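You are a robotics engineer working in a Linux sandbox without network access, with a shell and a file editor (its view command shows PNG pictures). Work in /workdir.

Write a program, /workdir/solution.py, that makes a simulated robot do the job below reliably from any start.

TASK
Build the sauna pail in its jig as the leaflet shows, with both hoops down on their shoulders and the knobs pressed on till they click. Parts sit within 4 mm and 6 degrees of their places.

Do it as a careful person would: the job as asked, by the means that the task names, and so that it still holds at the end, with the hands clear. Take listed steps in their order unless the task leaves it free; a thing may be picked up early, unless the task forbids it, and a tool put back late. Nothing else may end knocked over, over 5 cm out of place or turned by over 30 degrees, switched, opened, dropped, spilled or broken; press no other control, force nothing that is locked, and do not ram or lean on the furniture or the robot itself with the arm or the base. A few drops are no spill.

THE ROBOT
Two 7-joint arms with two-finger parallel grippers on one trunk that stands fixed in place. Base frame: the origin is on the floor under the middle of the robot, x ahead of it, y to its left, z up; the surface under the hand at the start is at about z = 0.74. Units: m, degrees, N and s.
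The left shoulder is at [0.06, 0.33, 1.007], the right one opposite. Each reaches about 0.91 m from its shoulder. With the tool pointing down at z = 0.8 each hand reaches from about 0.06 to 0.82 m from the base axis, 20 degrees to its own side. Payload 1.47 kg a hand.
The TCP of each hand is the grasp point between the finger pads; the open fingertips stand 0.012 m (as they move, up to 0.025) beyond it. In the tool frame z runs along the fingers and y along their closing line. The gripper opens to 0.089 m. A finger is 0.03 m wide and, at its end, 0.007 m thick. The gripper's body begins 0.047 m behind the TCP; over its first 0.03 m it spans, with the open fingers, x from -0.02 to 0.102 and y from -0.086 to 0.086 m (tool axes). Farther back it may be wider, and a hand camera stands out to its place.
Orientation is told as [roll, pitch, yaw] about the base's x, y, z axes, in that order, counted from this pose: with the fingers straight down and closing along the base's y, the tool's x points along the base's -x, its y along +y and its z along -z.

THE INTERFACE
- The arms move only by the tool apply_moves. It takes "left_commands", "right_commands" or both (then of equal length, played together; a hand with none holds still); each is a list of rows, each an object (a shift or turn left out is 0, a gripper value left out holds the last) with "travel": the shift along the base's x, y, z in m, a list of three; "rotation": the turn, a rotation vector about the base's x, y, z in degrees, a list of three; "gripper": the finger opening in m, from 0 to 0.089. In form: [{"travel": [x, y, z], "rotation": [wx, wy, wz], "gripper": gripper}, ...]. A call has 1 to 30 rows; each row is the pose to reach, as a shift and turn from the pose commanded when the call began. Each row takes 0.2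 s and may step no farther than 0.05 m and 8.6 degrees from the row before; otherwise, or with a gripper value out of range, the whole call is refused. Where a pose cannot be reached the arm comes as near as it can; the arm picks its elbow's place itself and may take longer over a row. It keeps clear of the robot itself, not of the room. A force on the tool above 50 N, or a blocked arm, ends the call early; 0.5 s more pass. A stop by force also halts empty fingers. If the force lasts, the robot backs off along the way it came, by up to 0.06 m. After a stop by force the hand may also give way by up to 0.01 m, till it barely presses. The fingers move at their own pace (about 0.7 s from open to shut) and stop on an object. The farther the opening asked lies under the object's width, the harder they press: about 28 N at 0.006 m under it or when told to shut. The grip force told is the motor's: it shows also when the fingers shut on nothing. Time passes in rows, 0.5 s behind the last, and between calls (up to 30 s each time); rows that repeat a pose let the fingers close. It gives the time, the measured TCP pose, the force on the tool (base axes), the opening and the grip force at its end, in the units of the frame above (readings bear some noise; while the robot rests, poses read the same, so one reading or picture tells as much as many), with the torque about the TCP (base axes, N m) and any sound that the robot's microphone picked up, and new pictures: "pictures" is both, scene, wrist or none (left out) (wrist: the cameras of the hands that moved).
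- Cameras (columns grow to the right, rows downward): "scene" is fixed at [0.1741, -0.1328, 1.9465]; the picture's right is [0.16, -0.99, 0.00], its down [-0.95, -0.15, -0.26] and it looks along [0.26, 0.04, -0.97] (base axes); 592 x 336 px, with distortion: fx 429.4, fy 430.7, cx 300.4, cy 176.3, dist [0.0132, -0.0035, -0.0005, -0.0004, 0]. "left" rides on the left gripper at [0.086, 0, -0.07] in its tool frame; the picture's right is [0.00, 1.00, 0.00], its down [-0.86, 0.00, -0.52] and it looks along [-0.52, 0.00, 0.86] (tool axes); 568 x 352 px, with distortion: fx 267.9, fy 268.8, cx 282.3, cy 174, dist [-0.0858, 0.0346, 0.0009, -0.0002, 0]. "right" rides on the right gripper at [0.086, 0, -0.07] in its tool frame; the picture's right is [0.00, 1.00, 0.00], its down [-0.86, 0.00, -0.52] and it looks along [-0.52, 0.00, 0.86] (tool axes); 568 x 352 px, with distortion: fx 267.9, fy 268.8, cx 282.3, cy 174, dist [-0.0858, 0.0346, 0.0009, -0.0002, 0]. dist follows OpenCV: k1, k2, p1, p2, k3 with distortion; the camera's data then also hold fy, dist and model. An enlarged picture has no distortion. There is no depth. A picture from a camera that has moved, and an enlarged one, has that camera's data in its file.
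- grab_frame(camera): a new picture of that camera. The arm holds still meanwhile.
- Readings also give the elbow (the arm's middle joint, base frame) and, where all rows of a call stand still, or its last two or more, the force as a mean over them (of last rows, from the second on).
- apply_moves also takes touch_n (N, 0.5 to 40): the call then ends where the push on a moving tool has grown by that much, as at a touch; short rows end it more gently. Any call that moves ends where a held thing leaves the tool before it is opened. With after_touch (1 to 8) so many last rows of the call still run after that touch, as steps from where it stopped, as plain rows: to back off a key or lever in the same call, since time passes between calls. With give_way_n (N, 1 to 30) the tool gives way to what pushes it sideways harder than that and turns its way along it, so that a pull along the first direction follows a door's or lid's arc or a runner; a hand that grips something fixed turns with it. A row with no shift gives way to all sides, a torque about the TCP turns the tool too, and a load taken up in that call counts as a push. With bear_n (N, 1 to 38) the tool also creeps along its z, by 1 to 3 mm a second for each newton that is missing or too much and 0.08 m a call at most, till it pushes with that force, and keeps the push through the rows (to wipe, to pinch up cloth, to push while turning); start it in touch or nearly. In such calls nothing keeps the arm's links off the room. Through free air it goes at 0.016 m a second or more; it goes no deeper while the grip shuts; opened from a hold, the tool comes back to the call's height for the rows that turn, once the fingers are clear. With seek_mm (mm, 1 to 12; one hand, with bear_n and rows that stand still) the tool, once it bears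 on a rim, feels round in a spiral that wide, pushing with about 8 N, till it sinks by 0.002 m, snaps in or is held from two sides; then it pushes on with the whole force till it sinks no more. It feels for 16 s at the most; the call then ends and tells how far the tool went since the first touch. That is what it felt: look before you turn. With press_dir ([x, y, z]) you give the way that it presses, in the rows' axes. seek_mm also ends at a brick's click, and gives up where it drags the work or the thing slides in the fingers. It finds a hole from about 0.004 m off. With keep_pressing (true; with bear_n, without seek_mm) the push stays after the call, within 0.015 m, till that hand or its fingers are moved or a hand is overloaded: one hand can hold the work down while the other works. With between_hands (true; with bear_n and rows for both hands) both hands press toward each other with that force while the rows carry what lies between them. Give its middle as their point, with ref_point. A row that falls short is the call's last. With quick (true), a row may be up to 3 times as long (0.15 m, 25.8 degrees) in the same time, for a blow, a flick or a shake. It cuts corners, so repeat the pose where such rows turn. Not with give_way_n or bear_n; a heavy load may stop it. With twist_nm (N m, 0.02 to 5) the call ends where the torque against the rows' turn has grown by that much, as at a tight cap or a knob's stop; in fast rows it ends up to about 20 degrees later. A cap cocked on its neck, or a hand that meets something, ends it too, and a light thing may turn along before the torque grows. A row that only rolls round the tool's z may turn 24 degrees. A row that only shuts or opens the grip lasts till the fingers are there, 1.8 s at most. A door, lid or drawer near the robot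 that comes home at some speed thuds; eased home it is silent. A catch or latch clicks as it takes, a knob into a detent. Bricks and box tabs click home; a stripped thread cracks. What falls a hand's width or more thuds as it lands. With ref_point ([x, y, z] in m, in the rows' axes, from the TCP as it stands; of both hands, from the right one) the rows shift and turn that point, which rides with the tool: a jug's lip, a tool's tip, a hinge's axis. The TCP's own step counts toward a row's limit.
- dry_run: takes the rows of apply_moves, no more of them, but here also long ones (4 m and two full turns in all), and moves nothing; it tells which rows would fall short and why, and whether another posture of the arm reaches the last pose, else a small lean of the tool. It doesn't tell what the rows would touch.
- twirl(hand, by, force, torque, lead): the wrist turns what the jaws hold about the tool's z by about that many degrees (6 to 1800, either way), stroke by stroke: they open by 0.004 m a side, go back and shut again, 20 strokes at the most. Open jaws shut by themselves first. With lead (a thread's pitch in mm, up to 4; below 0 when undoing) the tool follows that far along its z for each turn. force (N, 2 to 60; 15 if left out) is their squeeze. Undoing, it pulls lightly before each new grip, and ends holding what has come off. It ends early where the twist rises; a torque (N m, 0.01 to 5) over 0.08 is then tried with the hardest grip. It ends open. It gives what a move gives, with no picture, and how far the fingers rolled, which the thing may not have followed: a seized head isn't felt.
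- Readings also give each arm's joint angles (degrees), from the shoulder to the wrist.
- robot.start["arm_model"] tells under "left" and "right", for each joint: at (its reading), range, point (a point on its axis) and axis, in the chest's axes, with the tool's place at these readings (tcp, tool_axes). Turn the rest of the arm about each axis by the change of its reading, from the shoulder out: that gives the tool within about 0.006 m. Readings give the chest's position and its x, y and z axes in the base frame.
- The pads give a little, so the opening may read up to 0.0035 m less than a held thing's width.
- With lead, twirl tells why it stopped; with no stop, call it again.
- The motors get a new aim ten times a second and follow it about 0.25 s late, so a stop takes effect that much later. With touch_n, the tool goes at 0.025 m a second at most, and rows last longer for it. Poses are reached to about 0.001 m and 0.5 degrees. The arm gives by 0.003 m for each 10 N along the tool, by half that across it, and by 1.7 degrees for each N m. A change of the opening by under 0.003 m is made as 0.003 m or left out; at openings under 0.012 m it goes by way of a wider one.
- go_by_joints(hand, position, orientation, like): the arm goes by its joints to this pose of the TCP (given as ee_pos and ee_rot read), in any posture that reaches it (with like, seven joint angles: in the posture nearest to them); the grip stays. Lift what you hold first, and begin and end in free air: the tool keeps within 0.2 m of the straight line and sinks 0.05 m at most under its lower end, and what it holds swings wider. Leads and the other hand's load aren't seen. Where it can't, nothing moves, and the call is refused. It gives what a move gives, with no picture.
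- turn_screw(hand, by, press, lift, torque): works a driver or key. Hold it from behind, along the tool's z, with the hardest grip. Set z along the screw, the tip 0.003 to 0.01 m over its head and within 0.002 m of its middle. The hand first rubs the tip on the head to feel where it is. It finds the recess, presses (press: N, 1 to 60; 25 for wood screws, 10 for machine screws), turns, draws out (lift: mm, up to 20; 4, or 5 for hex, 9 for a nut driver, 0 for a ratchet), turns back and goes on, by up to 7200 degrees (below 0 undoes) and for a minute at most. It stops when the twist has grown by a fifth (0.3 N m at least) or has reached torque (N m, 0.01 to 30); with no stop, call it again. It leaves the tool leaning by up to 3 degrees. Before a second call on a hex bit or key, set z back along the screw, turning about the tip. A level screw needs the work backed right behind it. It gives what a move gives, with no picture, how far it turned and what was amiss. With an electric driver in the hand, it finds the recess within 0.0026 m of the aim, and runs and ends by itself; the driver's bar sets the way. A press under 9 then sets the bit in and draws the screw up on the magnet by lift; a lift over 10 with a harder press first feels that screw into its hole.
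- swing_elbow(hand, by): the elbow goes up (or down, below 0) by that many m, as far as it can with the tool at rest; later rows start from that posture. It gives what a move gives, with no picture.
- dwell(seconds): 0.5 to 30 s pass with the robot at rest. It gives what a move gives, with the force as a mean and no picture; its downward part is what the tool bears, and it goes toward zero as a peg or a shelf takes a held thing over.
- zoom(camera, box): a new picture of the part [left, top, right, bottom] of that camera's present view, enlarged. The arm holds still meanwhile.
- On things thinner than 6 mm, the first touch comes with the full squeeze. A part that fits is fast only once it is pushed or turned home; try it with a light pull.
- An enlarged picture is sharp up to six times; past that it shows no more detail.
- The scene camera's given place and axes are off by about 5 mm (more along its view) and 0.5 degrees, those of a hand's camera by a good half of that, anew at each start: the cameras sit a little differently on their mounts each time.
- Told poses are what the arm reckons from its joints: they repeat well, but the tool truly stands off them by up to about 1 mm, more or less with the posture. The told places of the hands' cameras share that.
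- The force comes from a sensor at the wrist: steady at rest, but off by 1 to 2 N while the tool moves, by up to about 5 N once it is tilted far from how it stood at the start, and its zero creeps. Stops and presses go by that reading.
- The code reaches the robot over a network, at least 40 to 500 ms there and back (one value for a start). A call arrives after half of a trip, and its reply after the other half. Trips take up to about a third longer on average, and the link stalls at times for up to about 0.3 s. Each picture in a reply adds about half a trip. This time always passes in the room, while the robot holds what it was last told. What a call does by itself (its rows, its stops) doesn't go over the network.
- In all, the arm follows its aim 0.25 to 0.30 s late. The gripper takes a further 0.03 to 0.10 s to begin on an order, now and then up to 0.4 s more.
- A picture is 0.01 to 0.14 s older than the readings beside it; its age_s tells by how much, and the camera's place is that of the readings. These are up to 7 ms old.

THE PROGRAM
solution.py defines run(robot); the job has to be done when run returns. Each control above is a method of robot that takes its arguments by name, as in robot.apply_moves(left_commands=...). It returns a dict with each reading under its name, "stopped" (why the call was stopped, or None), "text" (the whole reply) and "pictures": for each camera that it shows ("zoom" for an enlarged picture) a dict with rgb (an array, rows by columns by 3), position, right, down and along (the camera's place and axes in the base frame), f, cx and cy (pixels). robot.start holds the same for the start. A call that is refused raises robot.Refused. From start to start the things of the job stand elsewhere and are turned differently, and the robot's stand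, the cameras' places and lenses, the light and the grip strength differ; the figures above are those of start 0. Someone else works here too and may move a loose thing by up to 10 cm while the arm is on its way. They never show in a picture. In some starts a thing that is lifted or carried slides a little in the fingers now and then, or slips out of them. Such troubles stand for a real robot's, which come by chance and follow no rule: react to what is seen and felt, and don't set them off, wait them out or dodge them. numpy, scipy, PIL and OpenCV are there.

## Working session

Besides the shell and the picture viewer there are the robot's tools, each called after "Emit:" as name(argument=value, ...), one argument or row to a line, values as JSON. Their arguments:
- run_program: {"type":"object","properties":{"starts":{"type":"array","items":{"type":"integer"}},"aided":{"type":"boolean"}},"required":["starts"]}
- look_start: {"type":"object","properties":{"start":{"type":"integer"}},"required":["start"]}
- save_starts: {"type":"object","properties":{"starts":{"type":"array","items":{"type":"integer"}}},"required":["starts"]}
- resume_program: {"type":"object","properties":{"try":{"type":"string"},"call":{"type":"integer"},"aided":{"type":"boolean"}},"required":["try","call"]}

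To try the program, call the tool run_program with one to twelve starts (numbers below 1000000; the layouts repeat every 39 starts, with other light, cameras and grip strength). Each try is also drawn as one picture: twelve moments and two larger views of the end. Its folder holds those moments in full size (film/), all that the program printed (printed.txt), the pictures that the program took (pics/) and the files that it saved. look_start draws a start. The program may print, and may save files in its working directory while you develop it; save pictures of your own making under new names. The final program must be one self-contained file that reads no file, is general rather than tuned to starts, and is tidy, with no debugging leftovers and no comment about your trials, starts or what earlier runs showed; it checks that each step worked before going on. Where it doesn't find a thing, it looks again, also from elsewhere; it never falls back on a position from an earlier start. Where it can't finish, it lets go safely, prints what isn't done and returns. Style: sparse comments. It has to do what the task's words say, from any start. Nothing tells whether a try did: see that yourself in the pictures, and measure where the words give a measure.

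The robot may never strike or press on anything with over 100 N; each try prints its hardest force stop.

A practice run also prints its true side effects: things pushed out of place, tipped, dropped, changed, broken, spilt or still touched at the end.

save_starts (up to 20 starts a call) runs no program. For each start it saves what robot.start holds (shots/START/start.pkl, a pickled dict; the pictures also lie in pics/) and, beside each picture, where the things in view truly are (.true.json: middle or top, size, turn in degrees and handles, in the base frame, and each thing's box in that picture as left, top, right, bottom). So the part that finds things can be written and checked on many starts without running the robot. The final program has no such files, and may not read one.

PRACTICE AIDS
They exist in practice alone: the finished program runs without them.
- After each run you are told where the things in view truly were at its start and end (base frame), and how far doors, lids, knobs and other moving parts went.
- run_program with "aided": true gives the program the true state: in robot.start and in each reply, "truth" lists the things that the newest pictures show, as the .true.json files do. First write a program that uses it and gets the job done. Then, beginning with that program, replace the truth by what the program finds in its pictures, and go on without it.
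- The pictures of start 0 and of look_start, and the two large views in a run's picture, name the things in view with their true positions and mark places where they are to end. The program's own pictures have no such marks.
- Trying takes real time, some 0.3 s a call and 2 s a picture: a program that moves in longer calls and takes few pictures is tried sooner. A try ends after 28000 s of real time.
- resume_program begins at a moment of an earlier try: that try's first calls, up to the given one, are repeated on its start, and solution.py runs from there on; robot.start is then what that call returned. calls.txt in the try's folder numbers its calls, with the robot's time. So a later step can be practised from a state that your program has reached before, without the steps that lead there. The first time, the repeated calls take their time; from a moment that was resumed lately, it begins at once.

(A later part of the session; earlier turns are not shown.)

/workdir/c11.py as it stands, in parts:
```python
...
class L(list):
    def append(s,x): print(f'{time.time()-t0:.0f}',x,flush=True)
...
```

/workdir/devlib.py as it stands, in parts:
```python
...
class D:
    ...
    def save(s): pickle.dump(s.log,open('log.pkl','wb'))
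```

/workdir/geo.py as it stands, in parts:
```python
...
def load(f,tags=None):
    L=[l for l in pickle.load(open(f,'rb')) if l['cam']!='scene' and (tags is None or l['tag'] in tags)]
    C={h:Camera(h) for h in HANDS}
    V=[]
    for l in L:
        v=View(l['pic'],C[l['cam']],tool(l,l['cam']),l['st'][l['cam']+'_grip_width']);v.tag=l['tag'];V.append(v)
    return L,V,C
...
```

```bash
cd /workdir && python x34.py 071_start439; sed -n '820,852p' runs/071_start439/calls.txt | tr '\n' ';'; grep -n "^class Planner" -A175 solution.py
```

```text
jig [ 0.4801 -0.0807  0.74  ] -0.13
820 1402.9 s dwell;821 1403.0 s grab_frame;822 1416.1 s apply_moves;823 1418.6 s go_by_joints;824 1419.7 s dwell;825 1419.8 s zoom;826 1424.8 s go_by_joints;827 1425.9 s dwell;828 1426.0 s zoom;829 1428.5 s go_by_joints;830 1429.6 s dwell;831 1429.6 s zoom;832 1434.1 s go_by_joints;833 1435.2 s dwell;834 1435.2 s grab_frame;835 1437.1 s apply_moves;836 1438.2 s dwell;837 1438.2 s grab_frame;838 1439.7 s apply_moves;839 1440.5 s apply_moves;840 1443.5 s apply_moves;841 1444.3 s apply_moves;842 1445.1 s apply_moves;843 1446.2 s apply_moves;844 1447.2 s apply_moves;845 1448.8 s apply_moves;846 1450.6 s apply_moves;847 1451.8 s apply_moves;848 1456.4 s go_by_joints;849 1457.4 s dwell;850 1457.5 s zoom;851 1462.6 s go_by_joints;852 1463.7 s dwell;1504:class Planner:
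1505-    """Finds grasps and stops on the way for the scene as it is now."""
1506-
1507-    def __init__(self, arms, scene, shun=None):
1508-        self.arms, self.scene, self.shun = arms, scene, shun
1509-        self.visited, self.obstacles, self.cleared = {}, {}, {}
1510-
1511-    def around(self, thing, loose_only=False):
1512-        if (thing, loose_only) not in self.obstacles:
1513-            others = [t for t in self.scene.things if t is not thing and not (loose_only and t not in self.scene.loose)]
1514-            self.obstacles[thing, loose_only] = Obstacles(self.scene, others)
1515-        return self.obstacles[thing, loose_only]
1516-
1517-    def apart(self, hand, T):
1518-        """By how much the gripper keeps clear of the trunk and both arms' columns."""
1519-        corners = put(T, gripper(0.05).corners)
1520-        trunk = np.maximum(corners[:, 0] - 0.1, np.abs(corners[:, 1]) - 0.33).min()
1521-        return min(trunk, *(flat_distance(corners, arm.point[0]).min() - (0.125 if name == hand else 0.19)
1522-                            for name, arm in self.arms.items()))
1523-
1524-    def lane(self, hand, corners, q, outline):
1525-        """The way on from these tool poses, straight up until the outline clears the ceiling; and the posture there."""
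1526-        arm, T = self.arms[hand], corners[-1]
1527-        points = put(T, outline)
1528-        pivot, gate, rise = points[points[:, 2] < points[:, 2].min() + 0.005].mean(0), T, 0.0
1529-        for _ in range(2):
1530-            rise += max(CEILING - put(gate, outline)[:, 2].min(), 0)
1531-            gate = arm.eased(shifted(T, rise * UP), pivot + rise * UP)
1532-        tops = (shifted(T, height * UP) for height in np.linspace(rise, 0, 27))
1533-        way = corners + [next((top for top in tops if arm.stretch(top) < REACH), T), gate]
1534-        postures, ok = arm.inverse(np.array(way), q)
1535-        smooth = np.abs(postures - q)[:, 4].max() < 60 and (postures[:, 5] * np.sign(q[5])).min() > 8
1536-        if ok.all() and smooth and arm.slack(postures).min() > 7 and min(self.apart(hand, T) for T in way) > -0.005:
1537-            return way, postures[-1]
1538-
1539-    def visits(self, hand, thing, spot, grasps):
1540-        """For each grasp that the hand can take on the part at this spot, its visits."""
1541-        known = self.visited.setdefault((hand, thing, spot.tobytes()), {})
1542-        new = [grasp for grasp in grasps if grasp not in known]
1543-        known.update({grasp: [] for grasp in new})
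1544-        floor = self.scene.table - (0.003 if spot is thing.T else 0.001)
1545-        options = [(grasp, T) for T in alike(thing.kind, spot) for grasp in new
1546-                   if (T @ grasp.T)[2, 2] < -0.42 and lowest(T @ grasp.T, gripper(grasp.width)) > floor]
1547-        if options:
1548-            arm, obstacles = self.arms[hand], self.around(thing)
1549-            tools = np.array([T @ grasp.T for grasp, T in options])
1550-            for (grasp, T), tool, q, ok in zip(options, tools, *arm.postures(tools)):
1551-                if ok and arm.slack(q) > 9 and abs(q[5]) > 12 and q[3] > 35 and self.apart(hand, tool) > 0:
1552-                    room = min(obstacles.room(gripper(opening), [tool]) for opening in (grasp.opening, grasp.width))
1553-                    if room > 0:
1554-                        strain = max(0, 55 - q[3]) / 15 + max(0, 20 - arm.slack(q)) / 10 + 2 * (1 + tool[2, 2])
1555-                        strain += max(0, 1 - self.apart(hand, tool) / 0.05)
1556-                        misses = (gap(tool, blocked) for blocked in self.scene.blocked)
1557-                        strain += sum(6 * np.exp(-angle / 12) for distance, angle in misses if distance < 0.03)
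1558-                        known[grasp].append(Visit(hand, grasp, T, q, 6 * (1 - room) ** 2 + strain))
1559-        return {grasp: known[grasp] for grasp in grasps if known[grasp]}
1560-
1561-    def passable(self, visit, thing):
1562-        """Works out a visit's lanes, and what their narrowness adds to its cost."""
1563-        if not visit.checked:
1564-            visit.checked = True
1565-            room = self.empty_room(visit, thing)
1566-            if room > 0 and visit.grasp.width:
1567-                room = min(room, self.loaded_room(visit, thing))
1568-            visit.cost += 3 * (1 - room) ** 2 if room > 0 else np.inf
1569-        return visit.cost < np.inf
1570-
1571-    def empty_room(self, visit, thing):
1572-        arm, obstacles, tool = self.arms[visit.hand], self.around(thing), visit.tool
1573-        hand = gripper(visit.grasp.opening)
1574-        lane = self.lane(visit.hand, [tool, arm.eased(tool @ STAND_OFF)], visit.q, hand.corners)
1575-        room = obstacles.room(hand, polyline(lane[0], 0.012, 9)) if lane and obstacles.clear_of_arm(arm, visit.q) else 0
1576-        if room > 0:
1577-            visit.empty, way = lane, polyline(lane[0][:2], 0.012, 9)
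1578-            for opening in visit.grasp.opening + np.array([0.008, 0.016]):
1579-                if obstacles.room(gripper(opening), way) >= 1 and lowest(tool, gripper(opening)) > self.scene.table:
1580-                    visit.opening = opening
1581-        return room
1582-
1583-    def loaded_room(self, visit, thing):
1584-        obstacles, loose = self.around(thing), self.around(thing, loose_only=True)
1585-        tool, hand, held = visit.tool, gripper(visit.grasp.width), inv(visit.grasp.T)
1586-        corners = [tool, self.arms[visit.hand].eased(shifted(tool, 0.03 * UP))]
1587-        visit.loaded = self.lane(visit.hand, corners, visit.q, np.r_[hand.corners, put(held, thing.solid.corners)])
1588-        if not visit.loaded:
1589-            return 0
1590-        way, lifted = polyline(visit.loaded[0], 0.012, 9)[1:], polyline(visit.loaded[0][1:], 0.025, 9)
1591-        touching = max(0, 0.4 - loose.room(thing.solid, [visit.spot]))
1592-        return min(obstacles.room(hand, way), obstacles.room(thing.solid, [T @ held for T in lifted]) + 1,
1593-                   loose.room(thing.solid, [T @ held for T in way]) + touching)
1594-
1595-    def way_up(self, visit, thing):
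1596-        """The way to free air with a part. From the table's edge it first goes inward, as low as there is room for."""
1597-        scene, obstacles, arm = self.scene, self.around(thing), self.arms[visit.hand]
1598-        hand, held = gripper(visit.grasp.width), inv(visit.grasp.T)
1599-        shifts = np.reshape([grid((-0.18, 0.19), (-0.21, 0.22), z, 0.03) for z in (0.05, 0.075, 0.11, 0.15)], (-1, 3))
1600-        spots, jig = thing.middle + shifts, scene.jig[:3, 3]
1601-        gain = np.minimum(scene.inset(spots), BRINK) - scene.inset(thing.middle)
1602-        gain -= 0.3 * shifts[:, 2] + 0.1 * flat_distance(spots, thing.middle)
1603-        gain[(flat_distance(spots, jig) < 0.14) | (flat_distance(spots - shifts / 2, jig) < 0.11)] = 0
1604-        standing = cKDTree(obstacles.rows[obstacles.rows[:, 2] > scene.table + 0.06, :2])
1605-        worth = gain + 0.3 * np.minimum(standing.query(spots[:, :2])[0], 0.12)
1606-
1607-        def clear(way):
1608-            return all(obstacles.room(solid, [T @ offset], min(0.004 * k, 0.015)) > 0
1609-                       for k, T in enumerate(polyline(way, 0.012, 9))
1610-                       for solid, offset in ((thing.solid, held), (hand, np.eye(4))))
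1611-
1612-        for shift in (shifts[k] for k in np.argsort(-worth) if gain[k] > 0.015):
1613-            corners = [shifted(visit.tool, shift * UP), shifted(visit.tool, shift)]
1614-            if max(map(arm.stretch, corners)) < REACH and clear(corners):
1615-                lane = self.lane(visit.hand, corners, visit.q, np.r_[hand.corners, put(held, thing.solid.corners)])
1616-                postures = arm.inverse(np.array(polyline(corners, 0.04, 9)), visit.q)[0]
1617-                if lane and clear(lane[0]) and all(obstacles.clear_of_arm(arm, q) for q in postures):
1618-                    return lane[0]
1619-        return visit.loaded[0][2:]
1620-
1621-    def reachable(self, thing, spot, grasps):
1622-        return any(self.passable(visit, thing) for hand in HANDS
1623-                   for visits in self.visits(hand, thing, spot, grasps).values() for visit in visits)
1624-
1625-    def transfer(self, thing, start, spot, grasps):
1626-        """The best way to take a part from one pose to another in one of these grasps: cost, pick and place."""
1627-        options = []
1628-        for hand in HANDS:
1629-            picks = self.visits(hand, thing, start, grasps)
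1630-            hopeful = [grasp for grasp in picks if min(visit.cost for visit in picks[grasp]) < np.inf]
1631-            for grasp, places in self.visits(hand, thing, spot, hopeful).items():
1632-                options += [(grasp.cost + a.cost + b.cost, a, b) for a in picks[grasp] for b in places]
1633-        best = None
1634-        for cost, a, b in sorted(options, key=lambda option: option[0]):
1635-            if cost == np.inf or best and cost > best[0] - 0.3:
1636-                break
1637-            if self.passable(b, thing) and self.passable(a, thing):
1638-                cost = a.grasp.cost + a.cost + b.cost
1639-                best = (cost, a, b) if not best or cost < best[0] else best
1640-        return best
1641-
1642-    def clearings(self, thing, upright):
1643-        """Free places on the table, first those that both hands reach well: poses to let go in, and poses at rest."""
1644-        if (thing, upright) in self.cleared:
1645-            return self.cleared[thing, upright]
1646-        scene, solid, spots = self.scene, thing.solid, self.cleared.setdefault((thing, upright), [])
1647-        points = put(scene.jig, grid((-0.2, 0.25), (-0.62, 0.63), 0.0, 0.02).reshape(-1, 3))
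1648-        free = cKDTree(self.around(thing).rows[:, :2]).query(points[:, :2], distance_upper_bound=0.2)[0]
1649-        free = np.minimum(free, scene.inset(points) - 0.05) * (flat_distance(points, scene.jig[:3, 3]) > 0.12)
1650-        reach = np.array([flat_distance(points, arm.point[0]) for arm in self.arms.values()])
1651-        worth = np.minimum(free, solid.radius + 0.04) - 0.2 * np.maximum(reach.max(0) - 0.58, 0)
1652-        worth[(free < 0.035) | (reach.min(0) < 0.27) | self.shunned(thing, points)] = -1
1653-
1654-        def on_table(point, R):
1655-            T = pose(point - R @ solid.middle, R)
1656-            return shifted(T, (scene.table - lowest(T, solid)) * UP)
1657-
1658-        while worth.max() > -1 and len(spots) < 100 * len(stances(thing.kind, upright)):
1659-            point = points[worth.argmax()]
1660-            worth[np.linalg.norm(points - point, axis=1) < 0.07] = -1
1661-            for (R, height, resting), yaw in itertools.product(stances(thing.kind, upright), range(0, 360, 45)):
1662-                T, rest = shifted(on_table(point, rz(yaw) @ R), height * UP), on_table(point, rz(yaw) @ resting)
1663-                poses = [T, rest] + [rest @ fall for fall in TOPPLING if upright and thing.kind in STAVES]
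1664-                if not (yaw and upright and thing.kind in (*HOOPS, 'knob')) \
1665-                        and scene.inset(put(poses[-1], solid.corners)).min() > 0.01 \
1666-                        and self.around(thing).room(solid, poses) >= 1:
1667-                    spots.append((T, rest))
1668-        return spots
1669-
1670-    def props(self, thing):
1671-        """Places to stand a stave where the jig's rim or a rack keeps it from tipping over."""
1672-        walls = [(self.scene.jig, k * PITCH, RIM_RADIUS, 0) for k in range(14) if thing.kind == 'tall']
1673-        walls += [(rack.T, yaw, RACK_SIDE, y) for rack in self.scene.fixtures if rack.kind == 'rack'
1674-                  for yaw in (90, -90) for y in (-116, 23, 116)]
1675-        spots = [T @ pose(R=rz(yaw)) @ pose(np.array([x + 2.3, y, 0]) * MM) for T, yaw, x, y in walls]
1676-        return [(T, T) for T in spots if not self.shunned(thing, T[:3, 3])
1677-                and self.around(thing).room(thing.solid, [T]) > 0.3
1678-                and self.around(thing, loose_only=True).room(thing.solid, [T]) >= 1]
1679-
```

View /tmp/s.png

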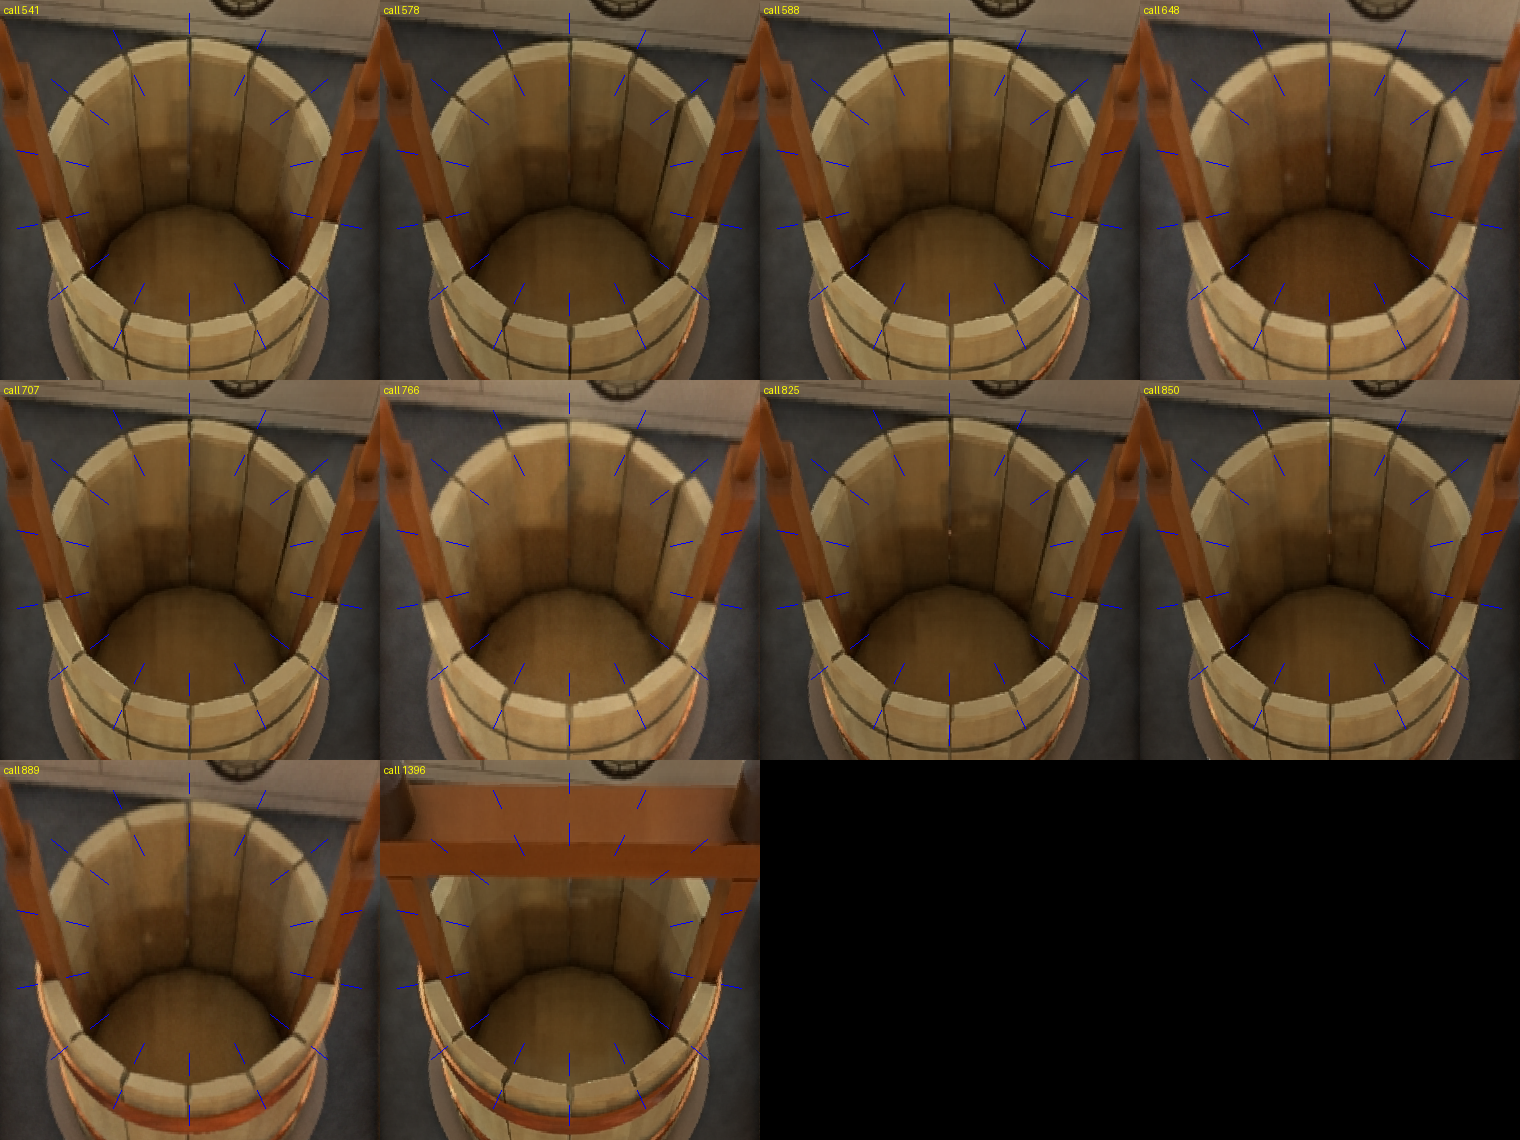

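```bash
cd /workdir && grep -n "^class Obstacles" -A62 solution.py; grep -n "^class Grasp" -A75 solution.py; grep -n "does not sit in the fingers" -B45 -A12 solution.py; cat x25.py
```

```text
1456:class Obstacles:
1457-    """Points on the things around, each with the gap that should be kept from it and the overlap that it bears."""
1458-
1459-    def __init__(self, scene, things):
1460-        self.table, rows = scene.table, [np.zeros((0, 5))]
1461-        for thing in things:
1462-            if thing in scene.built:
1463-                want, give = (0.002, 0.002) if thing.kind == 'short' else (0.004, 0.0012)
1464-            elif thing.kind == 'leaflet':
1465-                want, give = 0.02, -0.002
1466-            elif thing.kind in STAVES and tilt(thing.T) < 60:
1467-                want, give = 0.009, -0.001
1468-            else:
1469-                want, give = 0.003, 0.0
1470-            points = thing.skin()
1471-            rows.append(np.c_[points, np.tile([want, give], (len(points), 1))])
1472-        rows = np.concatenate(rows)
1473-        self.rows = rows[np.argsort(rows[:, 2])]
1474-
1475-    def room(self, solid, poses, berth=0.0):
1476-        """One where the solid is well clear in all these poses, zero or less where it comes within the berth."""
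1477-        room = 1.0
1478-        for T in poses:
1479-            corners = put(T, solid.corners)
1480-            low, high = corners.min(0) - 0.015, corners.max(0) + 0.015
1481-            rows = self.rows[np.searchsorted(self.rows[:, 2], low[2]):]
1482-            rows = rows[(rows[:, 0] > low[0]) & (rows[:, 0] < high[0]) & (rows[:, 1] > low[1]) & (rows[:, 1] < high[1])]
1483-            if len(rows):
1484-                room = min(room, ((solid.distance(put(inv(T), rows[:, :3])) - berth + rows[:, 4]) / rows[:, 3]).min())
1485-        return room
1486-
1487-    def clear_of_arm(self, arm, q):
1488-        _, joints, _ = arm.forward(q)
1489-        points = np.r_[spread(joints[0, 3], joints[0, 4], 0.03), spread(joints[0, 4], joints[0, 6], 0.03)]
1490-        rows = self.rows[np.searchsorted(self.rows[:, 2], points[:, 2].min() - 0.075):, :3]
1491-        return points[:, 2].min() > self.table + 0.09 and (cKDTree(points).query(rows)[0] >= 0.075).all()
1492-
1493-
1494-class Visit:
1495-    """A hand at a part: the ways from there to free air, with and without the part, and the postures at their ends."""
1496-
1497-    def __init__(self, hand, grasp, spot, q, cost):
1498-        self.hand, self.grasp, self.spot, self.q, self.cost = hand, grasp, spot, q, cost
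1499-        self.tool, self.opening, self.rest = spot @ grasp.T, grasp.opening, spot
1500-        self.empty = self.loaded = None
1501-        self.checked = False
1502-
1503-
1504-class Planner:
1505-    """Finds grasps and stops on the way for the scene as it is now."""
1506-
1507-    def __init__(self, arms, scene, shun=None):
1508-        self.arms, self.scene, self.shun = arms, scene, shun
1509-        self.visited, self.obstacles, self.cleared = {}, {}, {}
1510-
1511-    def around(self, thing, loose_only=False):
1512-        if (thing, loose_only) not in self.obstacles:
1513-            others = [t for t in self.scene.things if t is not thing and not (loose_only and t not in self.scene.loose)]
1514-            self.obstacles[thing, loose_only] = Obstacles(self.scene, others)
1515-        return self.obstacles[thing, loose_only]
1516-
1517-    def apart(self, hand, T):
1518-        """By how much the gripper keeps clear of the trunk and both arms' columns."""
1352:class Grasp:
1353-    """A tool pose in a part's frame. Only a final grasp will do for fitting the part."""
1354-
1355-    def __init__(self, tip, direction, closing, width, cost=0.0, final=False):
1356-        self.width, self.cost, self.final, self.by_edges = width * MM, cost, final, abs(closing[1]) > 0.5
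1357-        self.opening = self.width + 0.014 * bool(width)
1358-        R = np.array([np.cross(closing, direction), closing, direction]).T
1359-        self.T = pose(np.array(tip) * MM - fingertip(self.width) * R[:, 2], R)
1360-
1361-    def clears(self, solid):
1362-        return gripper(self.opening).distance(put(inv(self.T), solid.skin)).min() > 0.003
1363-
1364-    def holds(self, opening):
1365-        return max(self.width - 0.004, 0.001) < opening < self.width + 0.004
1366-
1367-
1368-def stave_grasps(kind):
1369-    lean, centre, width = ry(-LEAN), (2.6, 0, 113.5), 11.6
1370-    sections = [(72, -2.0, 12.3, 35.6), (106, -3.0, 8.5, 33.9), (48, -1.3, 13.7, 36.2), (16, -0.4, 16.6, 37.6)]
1371-    if kind == 'tall':
1372-        lean, centre, width = np.eye(3), (PEG_X, 0, 162), 9.0
1373-        sections.append((150, -3.3, 5.2, 24.6))
1374-    for side, angle in itertools.product((1, -1), (0, 5, -5, 10, -10, 20, -20, 32, -32, 45, -45, 60, -60, 80, -80)):
1375-        direction = lean @ rx(angle) @ -UP
1376-        tip = centre + 11.5 * direction - [0, 9 * np.sin(np.radians(angle)), 0]
1377-        yield Grasp(tip, direction, side * lean[:, 0], width, abs(angle) / 25, abs(angle) < 40)
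1378-    for z, inner, outer, width in sections:
1379-        cost = 2 + abs(z - 72) / 30
1380-        for side, way, angle in itertools.product((1, -1), (1, -1), (42, 54, 70, 90, 115)):
1381-            direction = ry(-LEAN) @ rx(way * angle) @ -UP
1382-            tip = [(inner + outer) / 2, 0, z] + 3 * direction
1383-            yield Grasp(tip, direction, side * ry(-LEAN)[:, 0], outer - inner, cost + 0.5)
1384-        for side, way, angle in itertools.product((1, -1), (1, -1), (15, 30, 42, 54, 70, 90, 110, 130)):
1385-            direction = ry(way * angle) @ -UP
1386-            corner = 15.5 * abs(direction[2])
1387-            x = inner + 1.6 + corner if way > 0 else outer + 0.7 - corner
1388-            x = x if angle > 20 else outer - 2
1389-            slide = (outer - 2 - x) / np.tan(np.radians(way * angle)) if 20 < angle else 0
1390-            if angle > 20 or z > 100:
1391-                yield Grasp((x, 0, z - slide), direction, (0, side, 0), width, cost)
1392-
1393-
1394-def part_grasps(kind):
1395-    if kind in STAVES:
1396-        yield from stave_grasps(kind)
1397-    elif kind in HOOPS:
1398-        for side in (1, -1):
1399-            yield Grasp((HOOP_RADIUS[kind] - 0.7, 0, 7), -UP, (side, 0, 0), 3.6, 0, True)
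1400-    else:
1401-        slides = {0: 0, 20: 0.7, -20: 0.7, 55: 2, -55: 2} if kind == 'bar' else {0: 0, 8: 1.5, -8: 1.5}
1402-        for (x, cost), angle in itertools.product(slides.items(), (0, 12, -12, 25, -25)):
1403-            tip = x, 0, 2.5 + 14 * abs(np.sin(np.radians(angle)))
1404-            yield Grasp(tip, ry(angle) @ -UP, (0, 1, 0), 22, cost + abs(angle) / 10, cost < 2)
1405-    if kind == 'bar':
1406-        for x, side in itertools.product((0, 40, -40), (1, -1)):
1407-            yield Grasp((x, 2, BAR_HEIGHT / 2), (0, -1, 0), side * UP, BAR_HEIGHT, 3 + abs(x) / 40)
1408-    if kind == 'knob':
1409-        for way, angle in itertools.product((1, -1), (45, 57, 123, 135)):
1410-            yield Grasp((0, 0, 7.5), ry(way * angle) @ -UP, (0, 1, 0), 22, 4)
1411-
1412-
1413-def hoop_presses(kind):
1414-    """The shut fingers on a hoop's edge, leaning away from the staves."""
1415-    for side, lean in itertools.product((1, -1), (15, 25)):
1416-        edge = [HOOP_RADIUS[kind] - 2.3, 0, HOOP_HEIGHT + 1]
1417-        yield Grasp(edge + ry(lean) @ [15.5, 0, 0], ry(lean) @ -UP, (0, side, 0), 0)
1418-
1419-
1420-def touches(thing, along):
1421-    """The shut fingers on the middle of a lying part's top."""
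1422-    skin, middle = thing.skin(), thing.middle[:2]
1423-    top = [*middle, skin[np.linalg.norm(skin[:, :2] - middle, axis=1) < 0.008, 2].max()]
1424-    corners = np.array(oblong(-15.5, 15.5, -7, 7, 0)) * MM
1425-    for yaw, roll, pitch in itertools.product((0, 90, 180, 270), (0, 15, -15, 28, -28), (0, 25, -25)):
1426-        R = rz(heading(along)) @ turn([roll, pitch, 0]) @ rz(yaw) @ DOWN
1427-        tips = corners @ R.T
1973-        """Takes the part as planned, and tells whether it did."""
1974-        rig, scene, hand, tool = self.rig, self.scene, visit.hand, self.aim(thing, visit)
1975-        if tool is None:
1976-            return False
1977-        self.close_on(visit, shifted(tool, max(0, scene.table - lowest(tool, gripper(visit.grasp.width))) * UP))
1978-        scene.loose.remove(thing)
1979-        self.held, self.origin = Thing(thing.kind, inv(visit.grasp.T)), visit
1980-        rig.go(hand, rig.arm[hand].eased(shifted(tool, 0.03 * UP)), step=0.006)
1981-        rig.go(hand, *way_up)
1982-        return True
1983-
1984-    def tool_for(self, T):
1985-        """The tool pose that puts the held part at T, leaning where that is too high to reach."""
1986-        return self.rig.arm[self.origin.hand].eased(T @ inv(self.held.T), T[:3, 3])
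1987-
1988-    def part_pose(self, hand):
1989-        return self.rig.tool(hand) @ self.held.T
1990-
1991-    def carry(self, visit, height):
1992-        """Brings the held part to this height over its spot."""
1993-        top, over = visit.loaded[0][2], self.tool_for(shifted(visit.spot, height * UP))
1994-        self.enter(visit, visit.loaded)
1995-        self.rig.go(visit.hand, *([top, over] if top[2, 3] > over[2, 3] + 0.01 else [over]))
1996-
1997-    def inspect(self, hand, *points):
1998-        """Measures how the part sits in the fingers, where it may have slid or turned; gives the view."""
1999-        rig, held = self.rig, self.held
2000-        rig.rest()
2001-        view = rig.picture(hand, np.concatenate([put(self.part_pose(hand), held.solid.corners), *points]))
2002-        pads = view.tool @ pose(0.016 * UP)
2003-        down = pads[:3, :3] @ unit(-pads[2, :3] * [1, 0, 1])
2004-
2005-        def fitted(swing, slide):
2006-            part = Thing(held.kind, shifted(pads @ pose(R=ry(swing)) @ inv(pads) @ view.tool @ held.T, slide * down))
2007-            view.stage(self.scene.things + [part])
2008-            part.quality = refine([part], [view], (2, 0.5, 2, 1, 3, 1), (3, 2, 1, 0.6), pads, most=200)
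2009-            return part.quality - 0.003 * abs(swing) - 0.03 * bool(slide), part
2010-
2011-        for _ in range(3):
2012-            guesses = [fitted(swing, slide) for slide in (0, 0.005, 0.01) for swing in (0, 8, -8)]
2013-            if max(worth for worth, _ in guesses) < 0.36:
2014-                guesses += [fitted(swing, slide) for slide in (0, 0.007) for swing in (15, -15, 22, -22)]
2015-            part = max(guesses, key=lambda guess: guess[0])[1]
2016-            if part.quality < 0.21:
2017-                rig.move(hand, rig.arm[hand].eased(shifted(rig.tool(hand), 0.1 * UP)), step=0.01)     # it may hang low
2018:                raise Mishap(f'the {NAMES[held.kind]} does not sit in the fingers as it should')
2019-            swung, held.T = gap(view.tool @ held.T, part.T)[1], inv(view.tool) @ part.T
2020-            if swung < 2.5:
2021-                break
2022-        view.stage(self.scene.things + [part])
2023-        return view
2024-
2025-    def sight(self, view, targets, goal):
2026-        """The goal, moved by as much as the things round it seem shifted from here."""
2027-        copies = [Thing(thing.kind, thing.T) for thing in targets]
2028-        view.stage([thing for thing in view.staged if thing not in targets] + copies)
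2029-        quality = refine(copies, [view], (1.5, 1.5, 0, 0, 0, 0.1), (2, 1, 0.6), goal, most=max(60, 600 // len(copies)))
2030-        return copies[0].T @ inv(targets[0].T) @ goal if quality > 0.15 else goal
from x21 import *
import io,contextlib
def setup(r):
    S,W,Z,C=survey(r);cams=list(C.values())
    S.fit_jig(Z,(6,4,3),cams,0);S.find_table(W);S.find_racks(W);S.find_heading(Z);S.fit_jig(Z+W,(3,2,1.5),cams);S.fit_jig(Z+W,(1.5,1),cams);S.find_leaflet(W)
    fs=sorted(glob.glob(f'runs/{r}/pics/*.json'),key=lambda f:int(re.match(r'\d+',os.path.basename(f)).group()))[3:]
    calls=[l.split()[-1] for l in open(f'runs/{r}/calls.txt') if l[0].isdigit()]+['']*4
    idx=[j for j,c in enumerate(calls) if c in('grab_frame','zoom')]
    sv=[n for n,j in enumerate(idx) if calls[j]=='grab_frame' and calls[j-2]=='go_by_joints' and (calls[j+3]!='grab_frame' or calls[j+1]=='go_by_joints')]
    groups=[g for g in np.split(sv,np.flatnonzero(np.diff(sv)>1)+1) if len(g)>=12]
    def view(n):
        f=fs[n];p=json.load(open(f));p['rgb']=np.array(Image.open(f[:-4]+'png').convert('RGB'));h=f.split('_')[-1][:-5]
        told=pose(p['position'],Rotation.from_matrix(np.array([p['right'],p['down'],p['along']]).T).as_matrix())
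        return View(p,C[h],told@inv(MOUNT),0.089)
    return S,W,groups,view,idx,fs
if __name__=='__main__':
    S,W,groups,view,idx,fs=setup('065_start417')
    print([(idx[g[0]],len(g)) for g in groups])
    V=[view(n) for n in groups[-1][-32:]]
    out=Image.new('RGB',(1440,720+352))
    for i,v in enumerate(V):
        u=v.project(np.array([0.462,-0.296,0.749])).astype(int)
        out.paste(Image.fromarray(np.clip(v.rgb*1.5,0,255).astype(np.uint8)).crop((u[0]-45,u[1]-45,u[0]+45,u[1]+45)).resize((180,180),Image.BICUBIC),(i%8*180,i//8*180))
    out.paste(Image.fromarray(V[4].rgb),(0,720));out.paste(Image.fromarray(V[12].rgb),(600,720))
    out.save('/tmp/s.png')
```

```bash
cd /workdir && cat > x43.py <<'EOF'
import glob,json,os,re,sys,numpy as np
from PIL import Image,ImageDraw
r=sys.argv[1];lo,hi=int(sys.argv[2]),int(sys.argv[3])
fs=sorted(glob.glob(f'runs/{r}/pics/*.json'),key=lambda f:int(re.match(r'\d+',os.path.basename(f)).group()))[3:]
calls=[l.split()[-1] for l in open(f'runs/{r}/calls.txt') if l[0].isdigit()]
idx=[j+1 for j,c in enumerate(calls) if c in('grab_frame','zoom')]
ims=[]
for f,c in zip(fs,idx):
    if lo<=c<=hi and 'zoom' in f:
        p=json.load(open(f));print(c,os.path.basename(f),np.round(p['position'],3),np.round(p['along'],2))
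        im=Image.open(f[:-4]+'png').convert('RGB').rotate(180);im.thumbnail((378,300));ImageDraw.Draw(im).text((4,4),f'call {c}',fill=(255,255,0));ims.append(im)
out=Image.new('RGB',(378*4,250*((len(ims)+3)//4)))
for j,im in enumerate(ims): out.paste(im,(j%4*378,j//4*250))
out.save('/tmp/k.png')
EOF
python x43.py 071_start439 950 1390
```

```text
950 1013_zoom.json [ 0.481 -0.098  1.072] [ 0.    0.52 -0.86]
993 1056_zoom.json [ 0.478 -0.236  1.07 ] [ 0.    0.52 -0.86]
1071 1136_zoom.json [ 0.478 -0.236  1.071] [ 0.    0.52 -0.85]
1148 1214_zoom.json [ 0.478 -0.237  1.071] [ 0.    0.52 -0.86]
1225 1293_zoom.json [ 0.479 -0.237  1.071] [-0.01  0.52 -0.86]
1302 1371_zoom.json [ 0.556 -0.107  1.07 ] [-0.45 -0.26 -0.85]
```

View /tmp/k.png

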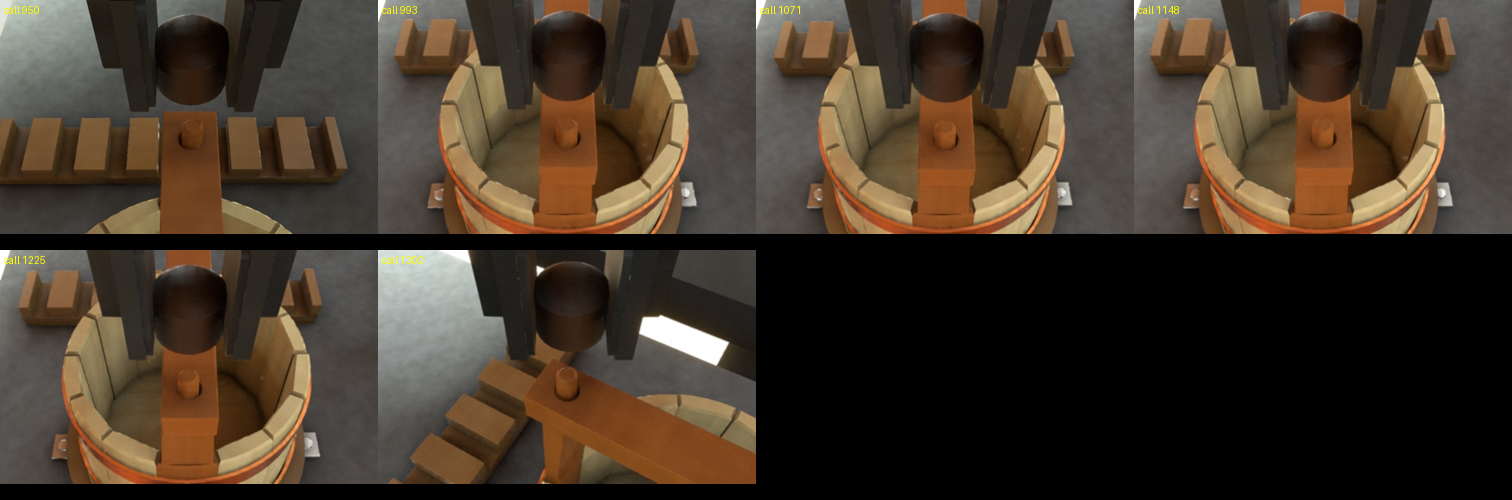

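```bash
cd /workdir && grep -l "inspect\|fitted" x*.py t*.py 2>/dev/null; ls -t *.py | head -30 | tr '\n' ' '; grep -n "^def refine" -A62 solution.py; grep -n "^class View" -A135 solution.py
```

```text
x6.py
x7.py
x8.py
x9.py
t16.py
x43.py x42.py solution.py x41.py x40.py x39.py x38.py x37.py x36.py x35.py x34.py x33.py x32.py x31.py x30.py x29.py x28.py x27.py x26.py x25.py x24.py x23.py x22.py x21.py x20.py x19.py x16.py x18.py x17.py x15.py 620:def refine(things, views, leeway, reaches=(4, 2, 1), frame=None, cameras=(), most=120):
621-    """Moves the things as one until their edges meet the pictures', and tells how well they do.
622-
623-    The leeway is how far they may well be off along (mm) and about (degrees) the frame's axes.
624-    The cameras named have their offsets fitted too.
625-    """
626-    frame = pose(things[0].middle) if frame is None else frame
627-    starts, offsets = [inv(frame) @ thing.T for thing in things], [camera.offset for camera in cameras]
628-    leeway = np.r_[leeway, np.tile([4, 4, 4, 0.5, 0.5, 0.5], len(cameras))]
629-    stiffness = (np.maximum(leeway, 1e-3) * np.tile([MM] * 3 + [np.pi / 180] * 3, 1 + len(cameras))) ** -2.0
630-    x, quality = np.zeros(len(leeway)), 0.0
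631-    for reach in reaches:
632-        matches = []
633-        for view, thing in itertools.product(views, things):
634-            index, outline = visible_edges(thing, view, most)
635-            if len(index) >= 6:
636-                matches.append((view, thing, index, *match_edges(thing, view, index, outline, reach * MM)))
637-        for _ in range(3 * bool(matches)):
638-            H, g, merits = np.diag(stiffness), -stiffness * x, []
639-            for view, thing, index, uv, normal, merit in matches:
640-                points = put(thing.T, thing.solid.edge[index])
641-                p = view.local(points)
642-                scale = view.f[0] / p[:, 2]
643-                miss = ((p[:, :2] / p[:, 2:] * view.f + view.c - uv) * normal).sum(1) / scale
644-                slope = np.c_[normal, -(normal * p[:, :2]).sum(1) / p[:, 2]]
645-                lever = (points - frame[:3, 3]) @ frame[:3, :3] - x[:3]
646-                push = slope @ view.T[:3, :3].T @ frame[:3, :3]
647-                J = np.zeros((len(p), len(x)))
648-                J[:, :6] = np.c_[push, np.cross(lever, push)]
649-                if view.camera in cameras:
650-                    k = 6 + 6 * cameras.index(view.camera)
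651-                    J[:, k:k + 6] = -np.c_[slope, np.cross(p, slope)]
652-                noise = np.hypot(0.4 / scale, 0.25 * MM)
653-                weight = merit / (1 + (miss / np.maximum(noise, 0.35 * reach * MM)) ** 2) / noise ** 2 * 0.3
654-                H, g = H + (J.T * weight) @ J, g - J.T @ (weight * miss)
655-                merits.append(merit * np.exp(-0.5 * (miss / (1.5 * noise)) ** 2))
656-            x, quality = x + np.linalg.solve(H, g), np.concatenate(merits).mean()
657-            for thing, start in zip(things, starts):
658-                thing.T = frame @ nudge(x[:6]) @ start
659-            for k, (camera, offset) in enumerate(zip(cameras, offsets)):
660-                camera.offset = offset @ nudge(x[6 + 6 * k:12 + 6 * k])
661-    return quality
662-
663-
664-# ---------------------------------------------------------------- finding things
665-
666-KIT = {'short': 12, 'tall': 2, 'wide': 1, 'narrow': 1, 'bar': 1, 'knob': 2}
667-STAVES, HOOPS = ('short', 'tall'), ('wide', 'narrow')
668-FREE = (5, 5, 5, 6, 6, 6)
669-VOXEL = 0.004
670-HALF_TURNS = (np.eye(3), rz(180), rx(180), ry(180))
671-
672-
673-def top_view(views, points, colour):
674-    """The mean odds of a colour at these points, over the views that have them in sight."""
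675-    total, count = np.zeros(points.shape[:-1]).ravel(), 0.05
676-    for view in views:
677-        v, u, _, seen = view.pixels(points.reshape(-1, 3))
678-        total, count = total + view.odds[colour][v, u] / 255 * seen, count + seen
679-    return (total / count).reshape(points.shape[:-1]).astype(np.float32)
680-
681-
682-def nearest_views(thing, views, count):
433:class View:
434-    """A picture without distortion, with its camera's pose."""
435-
436-    def __init__(self, picture, camera, tool, opening):
437-        self.camera = camera
438-        self.f = np.array([picture['f'], picture.get('fy', picture['f'])])
439-        self.c = np.array([picture['cx'], picture['cy']])
440-        self.rgb = np.ascontiguousarray(picture['rgb'])
441-        self.size = np.array(self.rgb.shape[1::-1])
442-        if 'dist' in picture:
443-            camera.f, camera.c, camera.dist, camera.size = self.f, self.c, np.array(picture['dist'], float), self.size
444-            K = np.array([[self.f[0], 0, self.c[0]], [0, self.f[1], self.c[1]], [0, 0, 1]])
445-            self.rgb = cv2.undistort(self.rgb, K, camera.dist)
446-        axes = np.array([picture['right'], picture['down'], picture['along']], float).T
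447-        self.told = pose(picture['position'], Rotation.from_matrix(axes).as_matrix())
448-        camera.mounts.append(inv(tool) @ self.told)
449-        self.tone = np.sqrt(cv2.GaussianBlur(self.rgb.astype(np.float32), (0, 0), 0.7) + 12)
450-        self.blind = np.zeros(self.rgb.shape[:2], np.uint8)
451-        for piece in gripper(opening).pieces[:6]:
452-            uv = self.project(put(self.tool, piece.reshape(-1, 3)), self.told)
453-            cv2.fillConvexPoly(self.blind, cv2.convexHull(np.clip(uv, -9999, 9999).astype(np.int32)), 1)
454-        self.blind = cv2.dilate(self.blind, np.ones((3, 3)), iterations=int(self.f[0] / 130)) > 0
455-        if 'dist' in picture and len(camera.swatches) < 10:
456-            v, u, _, seen = self.pixels(grid((0.3, 0.75), (-0.55, 0.55), TABLE, 0.01).reshape(-1, 3))
457-            camera.swatches.append(tints(self.rgb[v[seen], u[seen]]))
458-        self.patches, self.staged = {}, []
459-        self.label = self.depth = self.gains = None
460-
461-    @functools.cached_property
462-    def odds(self):
463-        return colour_odds(cv2.GaussianBlur(self.rgb.astype(np.float32), (0, 0), 0.6), self.camera.felt)
464-
465-    @functools.cached_property
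466-    def felt(self):
467-        return (self.odds[FELT] > 128) & (self.rgb.max(-1) < 245)
468-
469-    @property
470-    def T(self):
471-        return self.told @ self.camera.offset
472-
473-    @property
474-    def tool(self):
475-        return self.told @ inv(self.camera.mount)
476-
477-    def local(self, points):
478-        return put(inv(self.T), points)
479-
480-    def project(self, points, T=None):
481-        p = put(inv(self.T if T is None else T), points)
482-        return p[..., :2] / np.maximum(p[..., 2:], 1e-3) * self.f + self.c
483-
484-    def inside(self, uv, border=2):
485-        return ((uv >= border) & (uv <= self.size - 1 - border)).all(-1)
486-
487-    def pixels(self, points):
488-        """Row, column and depth of the points, and which of them are in sight."""
489-        p = self.local(points)
490-        uv = p[:, :2] / np.maximum(p[:, 2:], 1e-3) * self.f + self.c
491-        u, v = np.clip(np.rint(uv), 0, self.size - 1).astype(int).T
492-        return v, u, p[:, 2], self.inside(uv) & ~self.blind[v, u]
493-
494-    def rays(self, low, high):
495-        """The rays, at depth one, through a window of pixels."""
496-        x, y = (((np.arange(low[i], high[i]) - self.c[i]) / self.f[i]).astype(np.float32) for i in (0, 1))
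497-        return x[None, :], y[:, None]
498-
499-    def patch(self, thing):
500-        """The window that a thing covers, and its depth there."""
501-        key = thing.kind, thing.T.tobytes(), self.camera.offset.tobytes()
502-        if key not in self.patches:
503-            T = inv(self.T) @ thing.T
504-            windows = []
505-            for piece, planes in zip(thing.solid.pieces, thing.solid.planes):
506-                p = put(T, piece.reshape(-1, 3))
507-                uv = p[:, :2] / np.maximum(p[:, 2:], 0.01) * self.f + self.c
508-                low, high = np.maximum(uv.min(0), 0).astype(int), np.minimum(uv.max(0) + 2, self.size).astype(int)
509-                if (high > low).all():
510-                    windows.append((low, high, (planes @ inv(T)).astype(np.float32)))
511-            first = np.min([w[0] for w in windows] or [(0, 0)], 0)
512-            last = np.max([w[1] for w in windows] or [(0, 0)], 0)
513-            depth = np.full((last - first)[::-1], np.inf, np.float32)
514-            for low, high, planes in windows:
515-                x, y = self.rays(low, high)
516-                a, b, c, d = planes.T[:, :, None, None]
517-                rate = a * x + b * y + c
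518-                cut = -d / np.where(rate == 0, np.float32(1e-12), rate)
519-                enter, leave = np.where(rate < 0, cut, 0).max(0), np.where(rate >= 0, cut, np.inf).min(0)
520-                part = depth[window(low - first, high - first)]
521-                np.minimum(part, np.where(enter < leave, enter, np.inf), out=part)
522-            if len(self.patches) > 80:
523-                self.patches.clear()
524-            self.patches[key] = window(first, last), depth
525-        return self.patches[key]
526-
527-    def stage(self, things):
528-        """Works out which of these things each pixel should show, and at what depth."""
529-        self.staged = list(things)
530-        self.label = np.full(self.blind.shape, -1, np.int8)
531-        self.depth = np.full(self.blind.shape, np.inf, np.float32)
532-        for index, thing in enumerate(self.staged):
533-            where, depth = self.patch(thing)
534-            self.label[where][depth < self.depth[where]] = index
535-            np.minimum(self.depth[where], depth, out=self.depth[where])
536-        return self
537-
538-    def area(self, thing):
539-        """The pixels that lie well within a staged thing."""
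540-        return (cv2.erode(np.uint8(self.label == self.staged.index(thing)), None) > 0) & ~self.blind
541-
542-    def gain(self, thing):
543-        """The evidence for a thing that isn't staged, summed over the area that it would show; and that area."""
544-        where, depth = self.patch(thing)
545-        seen = (depth < self.depth[where]) & ~self.blind[where]
546-        alike = np.array([other.solid.colour == thing.solid.colour for other in self.staged] + [False])
547-        gains, behind = self.gains[thing.solid.colour][where][seen], alike[self.label[where][seen]]
548-        area = (depth[seen] / self.f[0]) ** 2
549-        return np.where(behind, np.minimum(gains, 0), gains) @ area, area[~behind].sum()
550-
551-    def shows(self, thing, points, slack=3 * MM):
552-        """Which of a thing's points no other staged thing hides."""
553-        v, u, depth, seen = self.pixels(points)
554-        own = self.staged.index(thing) if thing in self.staged else -2
555-        return seen & ((self.label[v, u] == own) | (self.depth[v, u] > depth - slack))
556-
557-
558-def grid(xs, ys, z, step):
559-    x, y = np.meshgrid(np.arange(*xs, step), np.arange(*ys, step), indexing='ij')
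560-    return np.stack([x, y, np.full_like(x, z)], -1)
561-
562-
563-def window(low, high):
564-    return slice(low[1], high[1]), slice(low[0], high[0])
565-
566-
567-def sample(image, uv):
568-    uv = uv.astype(np.float32)
```

```bash
cd /workdir && cat x21.py | head -40; ls runs | tail -60 | tr '\n' ' '; ls shots | head -50 | tr '\n' ' '
```

```text
from geo import *
import re
np.set_printoptions(suppress=True,legacy='1.25')
def survey(r):
    fs=sorted(glob.glob(f'runs/{r}/pics/*.json'),key=lambda f:int(re.match(r'\d+',os.path.basename(f)).group()))[3:]
    C={h:Camera(h) for h in HANDS};V=[];z=0;h='left'
    for f in fs[:30]:
        p=json.load(open(f));p['rgb']=np.array(Image.open(f[:-4]+'png').convert('RGB'))
        if 'zoom' not in f: h=f.split('_')[-1][:-5]
        told=pose(p['position'],Rotation.from_matrix(np.array([p['right'],p['down'],p['along']]).T).as_matrix())
        v=View(p,C[h],told@inv(MOUNT),0.089);v.z='zoom' in f;V.append(v)
    S=Scene();S.find_jig(V[:2]);W=[v for v in V[2:] if not v.z][:16]
    return S,W,[v for v in V if v.z],C
if __name__=='__main__':
    out={}
    for r in sorted(d[5:] for p in sys.argv[2:] for d in glob.glob(f'runs/{p}*')):
        try: S,W,Z,C=survey(r);assert len(W)>=14 and len(Z)>=8;S.find_table(W)
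        except Exception as e: continue
        pts=grid((0.0,1.3),(-1.2,1.2),S.table,0.008)
        tot,cnt=0,1e-3
        for v in W:
            a,b,_,seen=v.pixels(pts.reshape(-1,3));tot=tot+v.rgb[a,b]*seen[:,None].astype(float);cnt=cnt+seen
        out[r]=dict(felt=top_view(W,pts,FELT),rgb=(tot/cnt[:,None]).reshape(*pts.shape).astype(np.uint8),jig=S.jig,outline=S.outline,cnt=cnt.reshape(pts.shape[:2]))
        print(r,(S.outline[0]+S.jig[:2,3]).round(3),(S.outline[1]+S.jig[:2,3]).round(3),'rel',S.outline[0].round(3),S.outline[1].round(3),flush=True)
    pickle.dump(out,open(sys.argv[1],'wb'))
058_start385 058_start387 058_start389 059_start390 059_start391 059_start392 059_start393 059_start394 059_start395 059_start396 060_start393 061_start393 062_start397 062_start398 062_start399 062_start400 062_start401 062_start402 062_start403 063_start404 063_start405 063_start406 063_start407 063_start408 063_start409 063_start410 064_start411 064_start412 064_start413 064_start414 064_start415 064_start416 064_start417 065_start411 065_start417 065_start418 065_start419 065_start420 065_start421 065_start422 066_start423 066_start424 066_start425 066_start426 066_start427 066_start428 067_start429 067_start430 067_start431 067_start432 067_start433 067_start434 069_start427 070_start427 071_start435 071_start436 071_start437 071_start438 071_start439 071_start440 0 1 10 11 12 13 14 15 16 17 18 19 2 20 21 22 23 24 25 26 27 28 29 3 30 31 32 33 34 35 36 37 38 39 4 427 5 6 7 8 9 
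```

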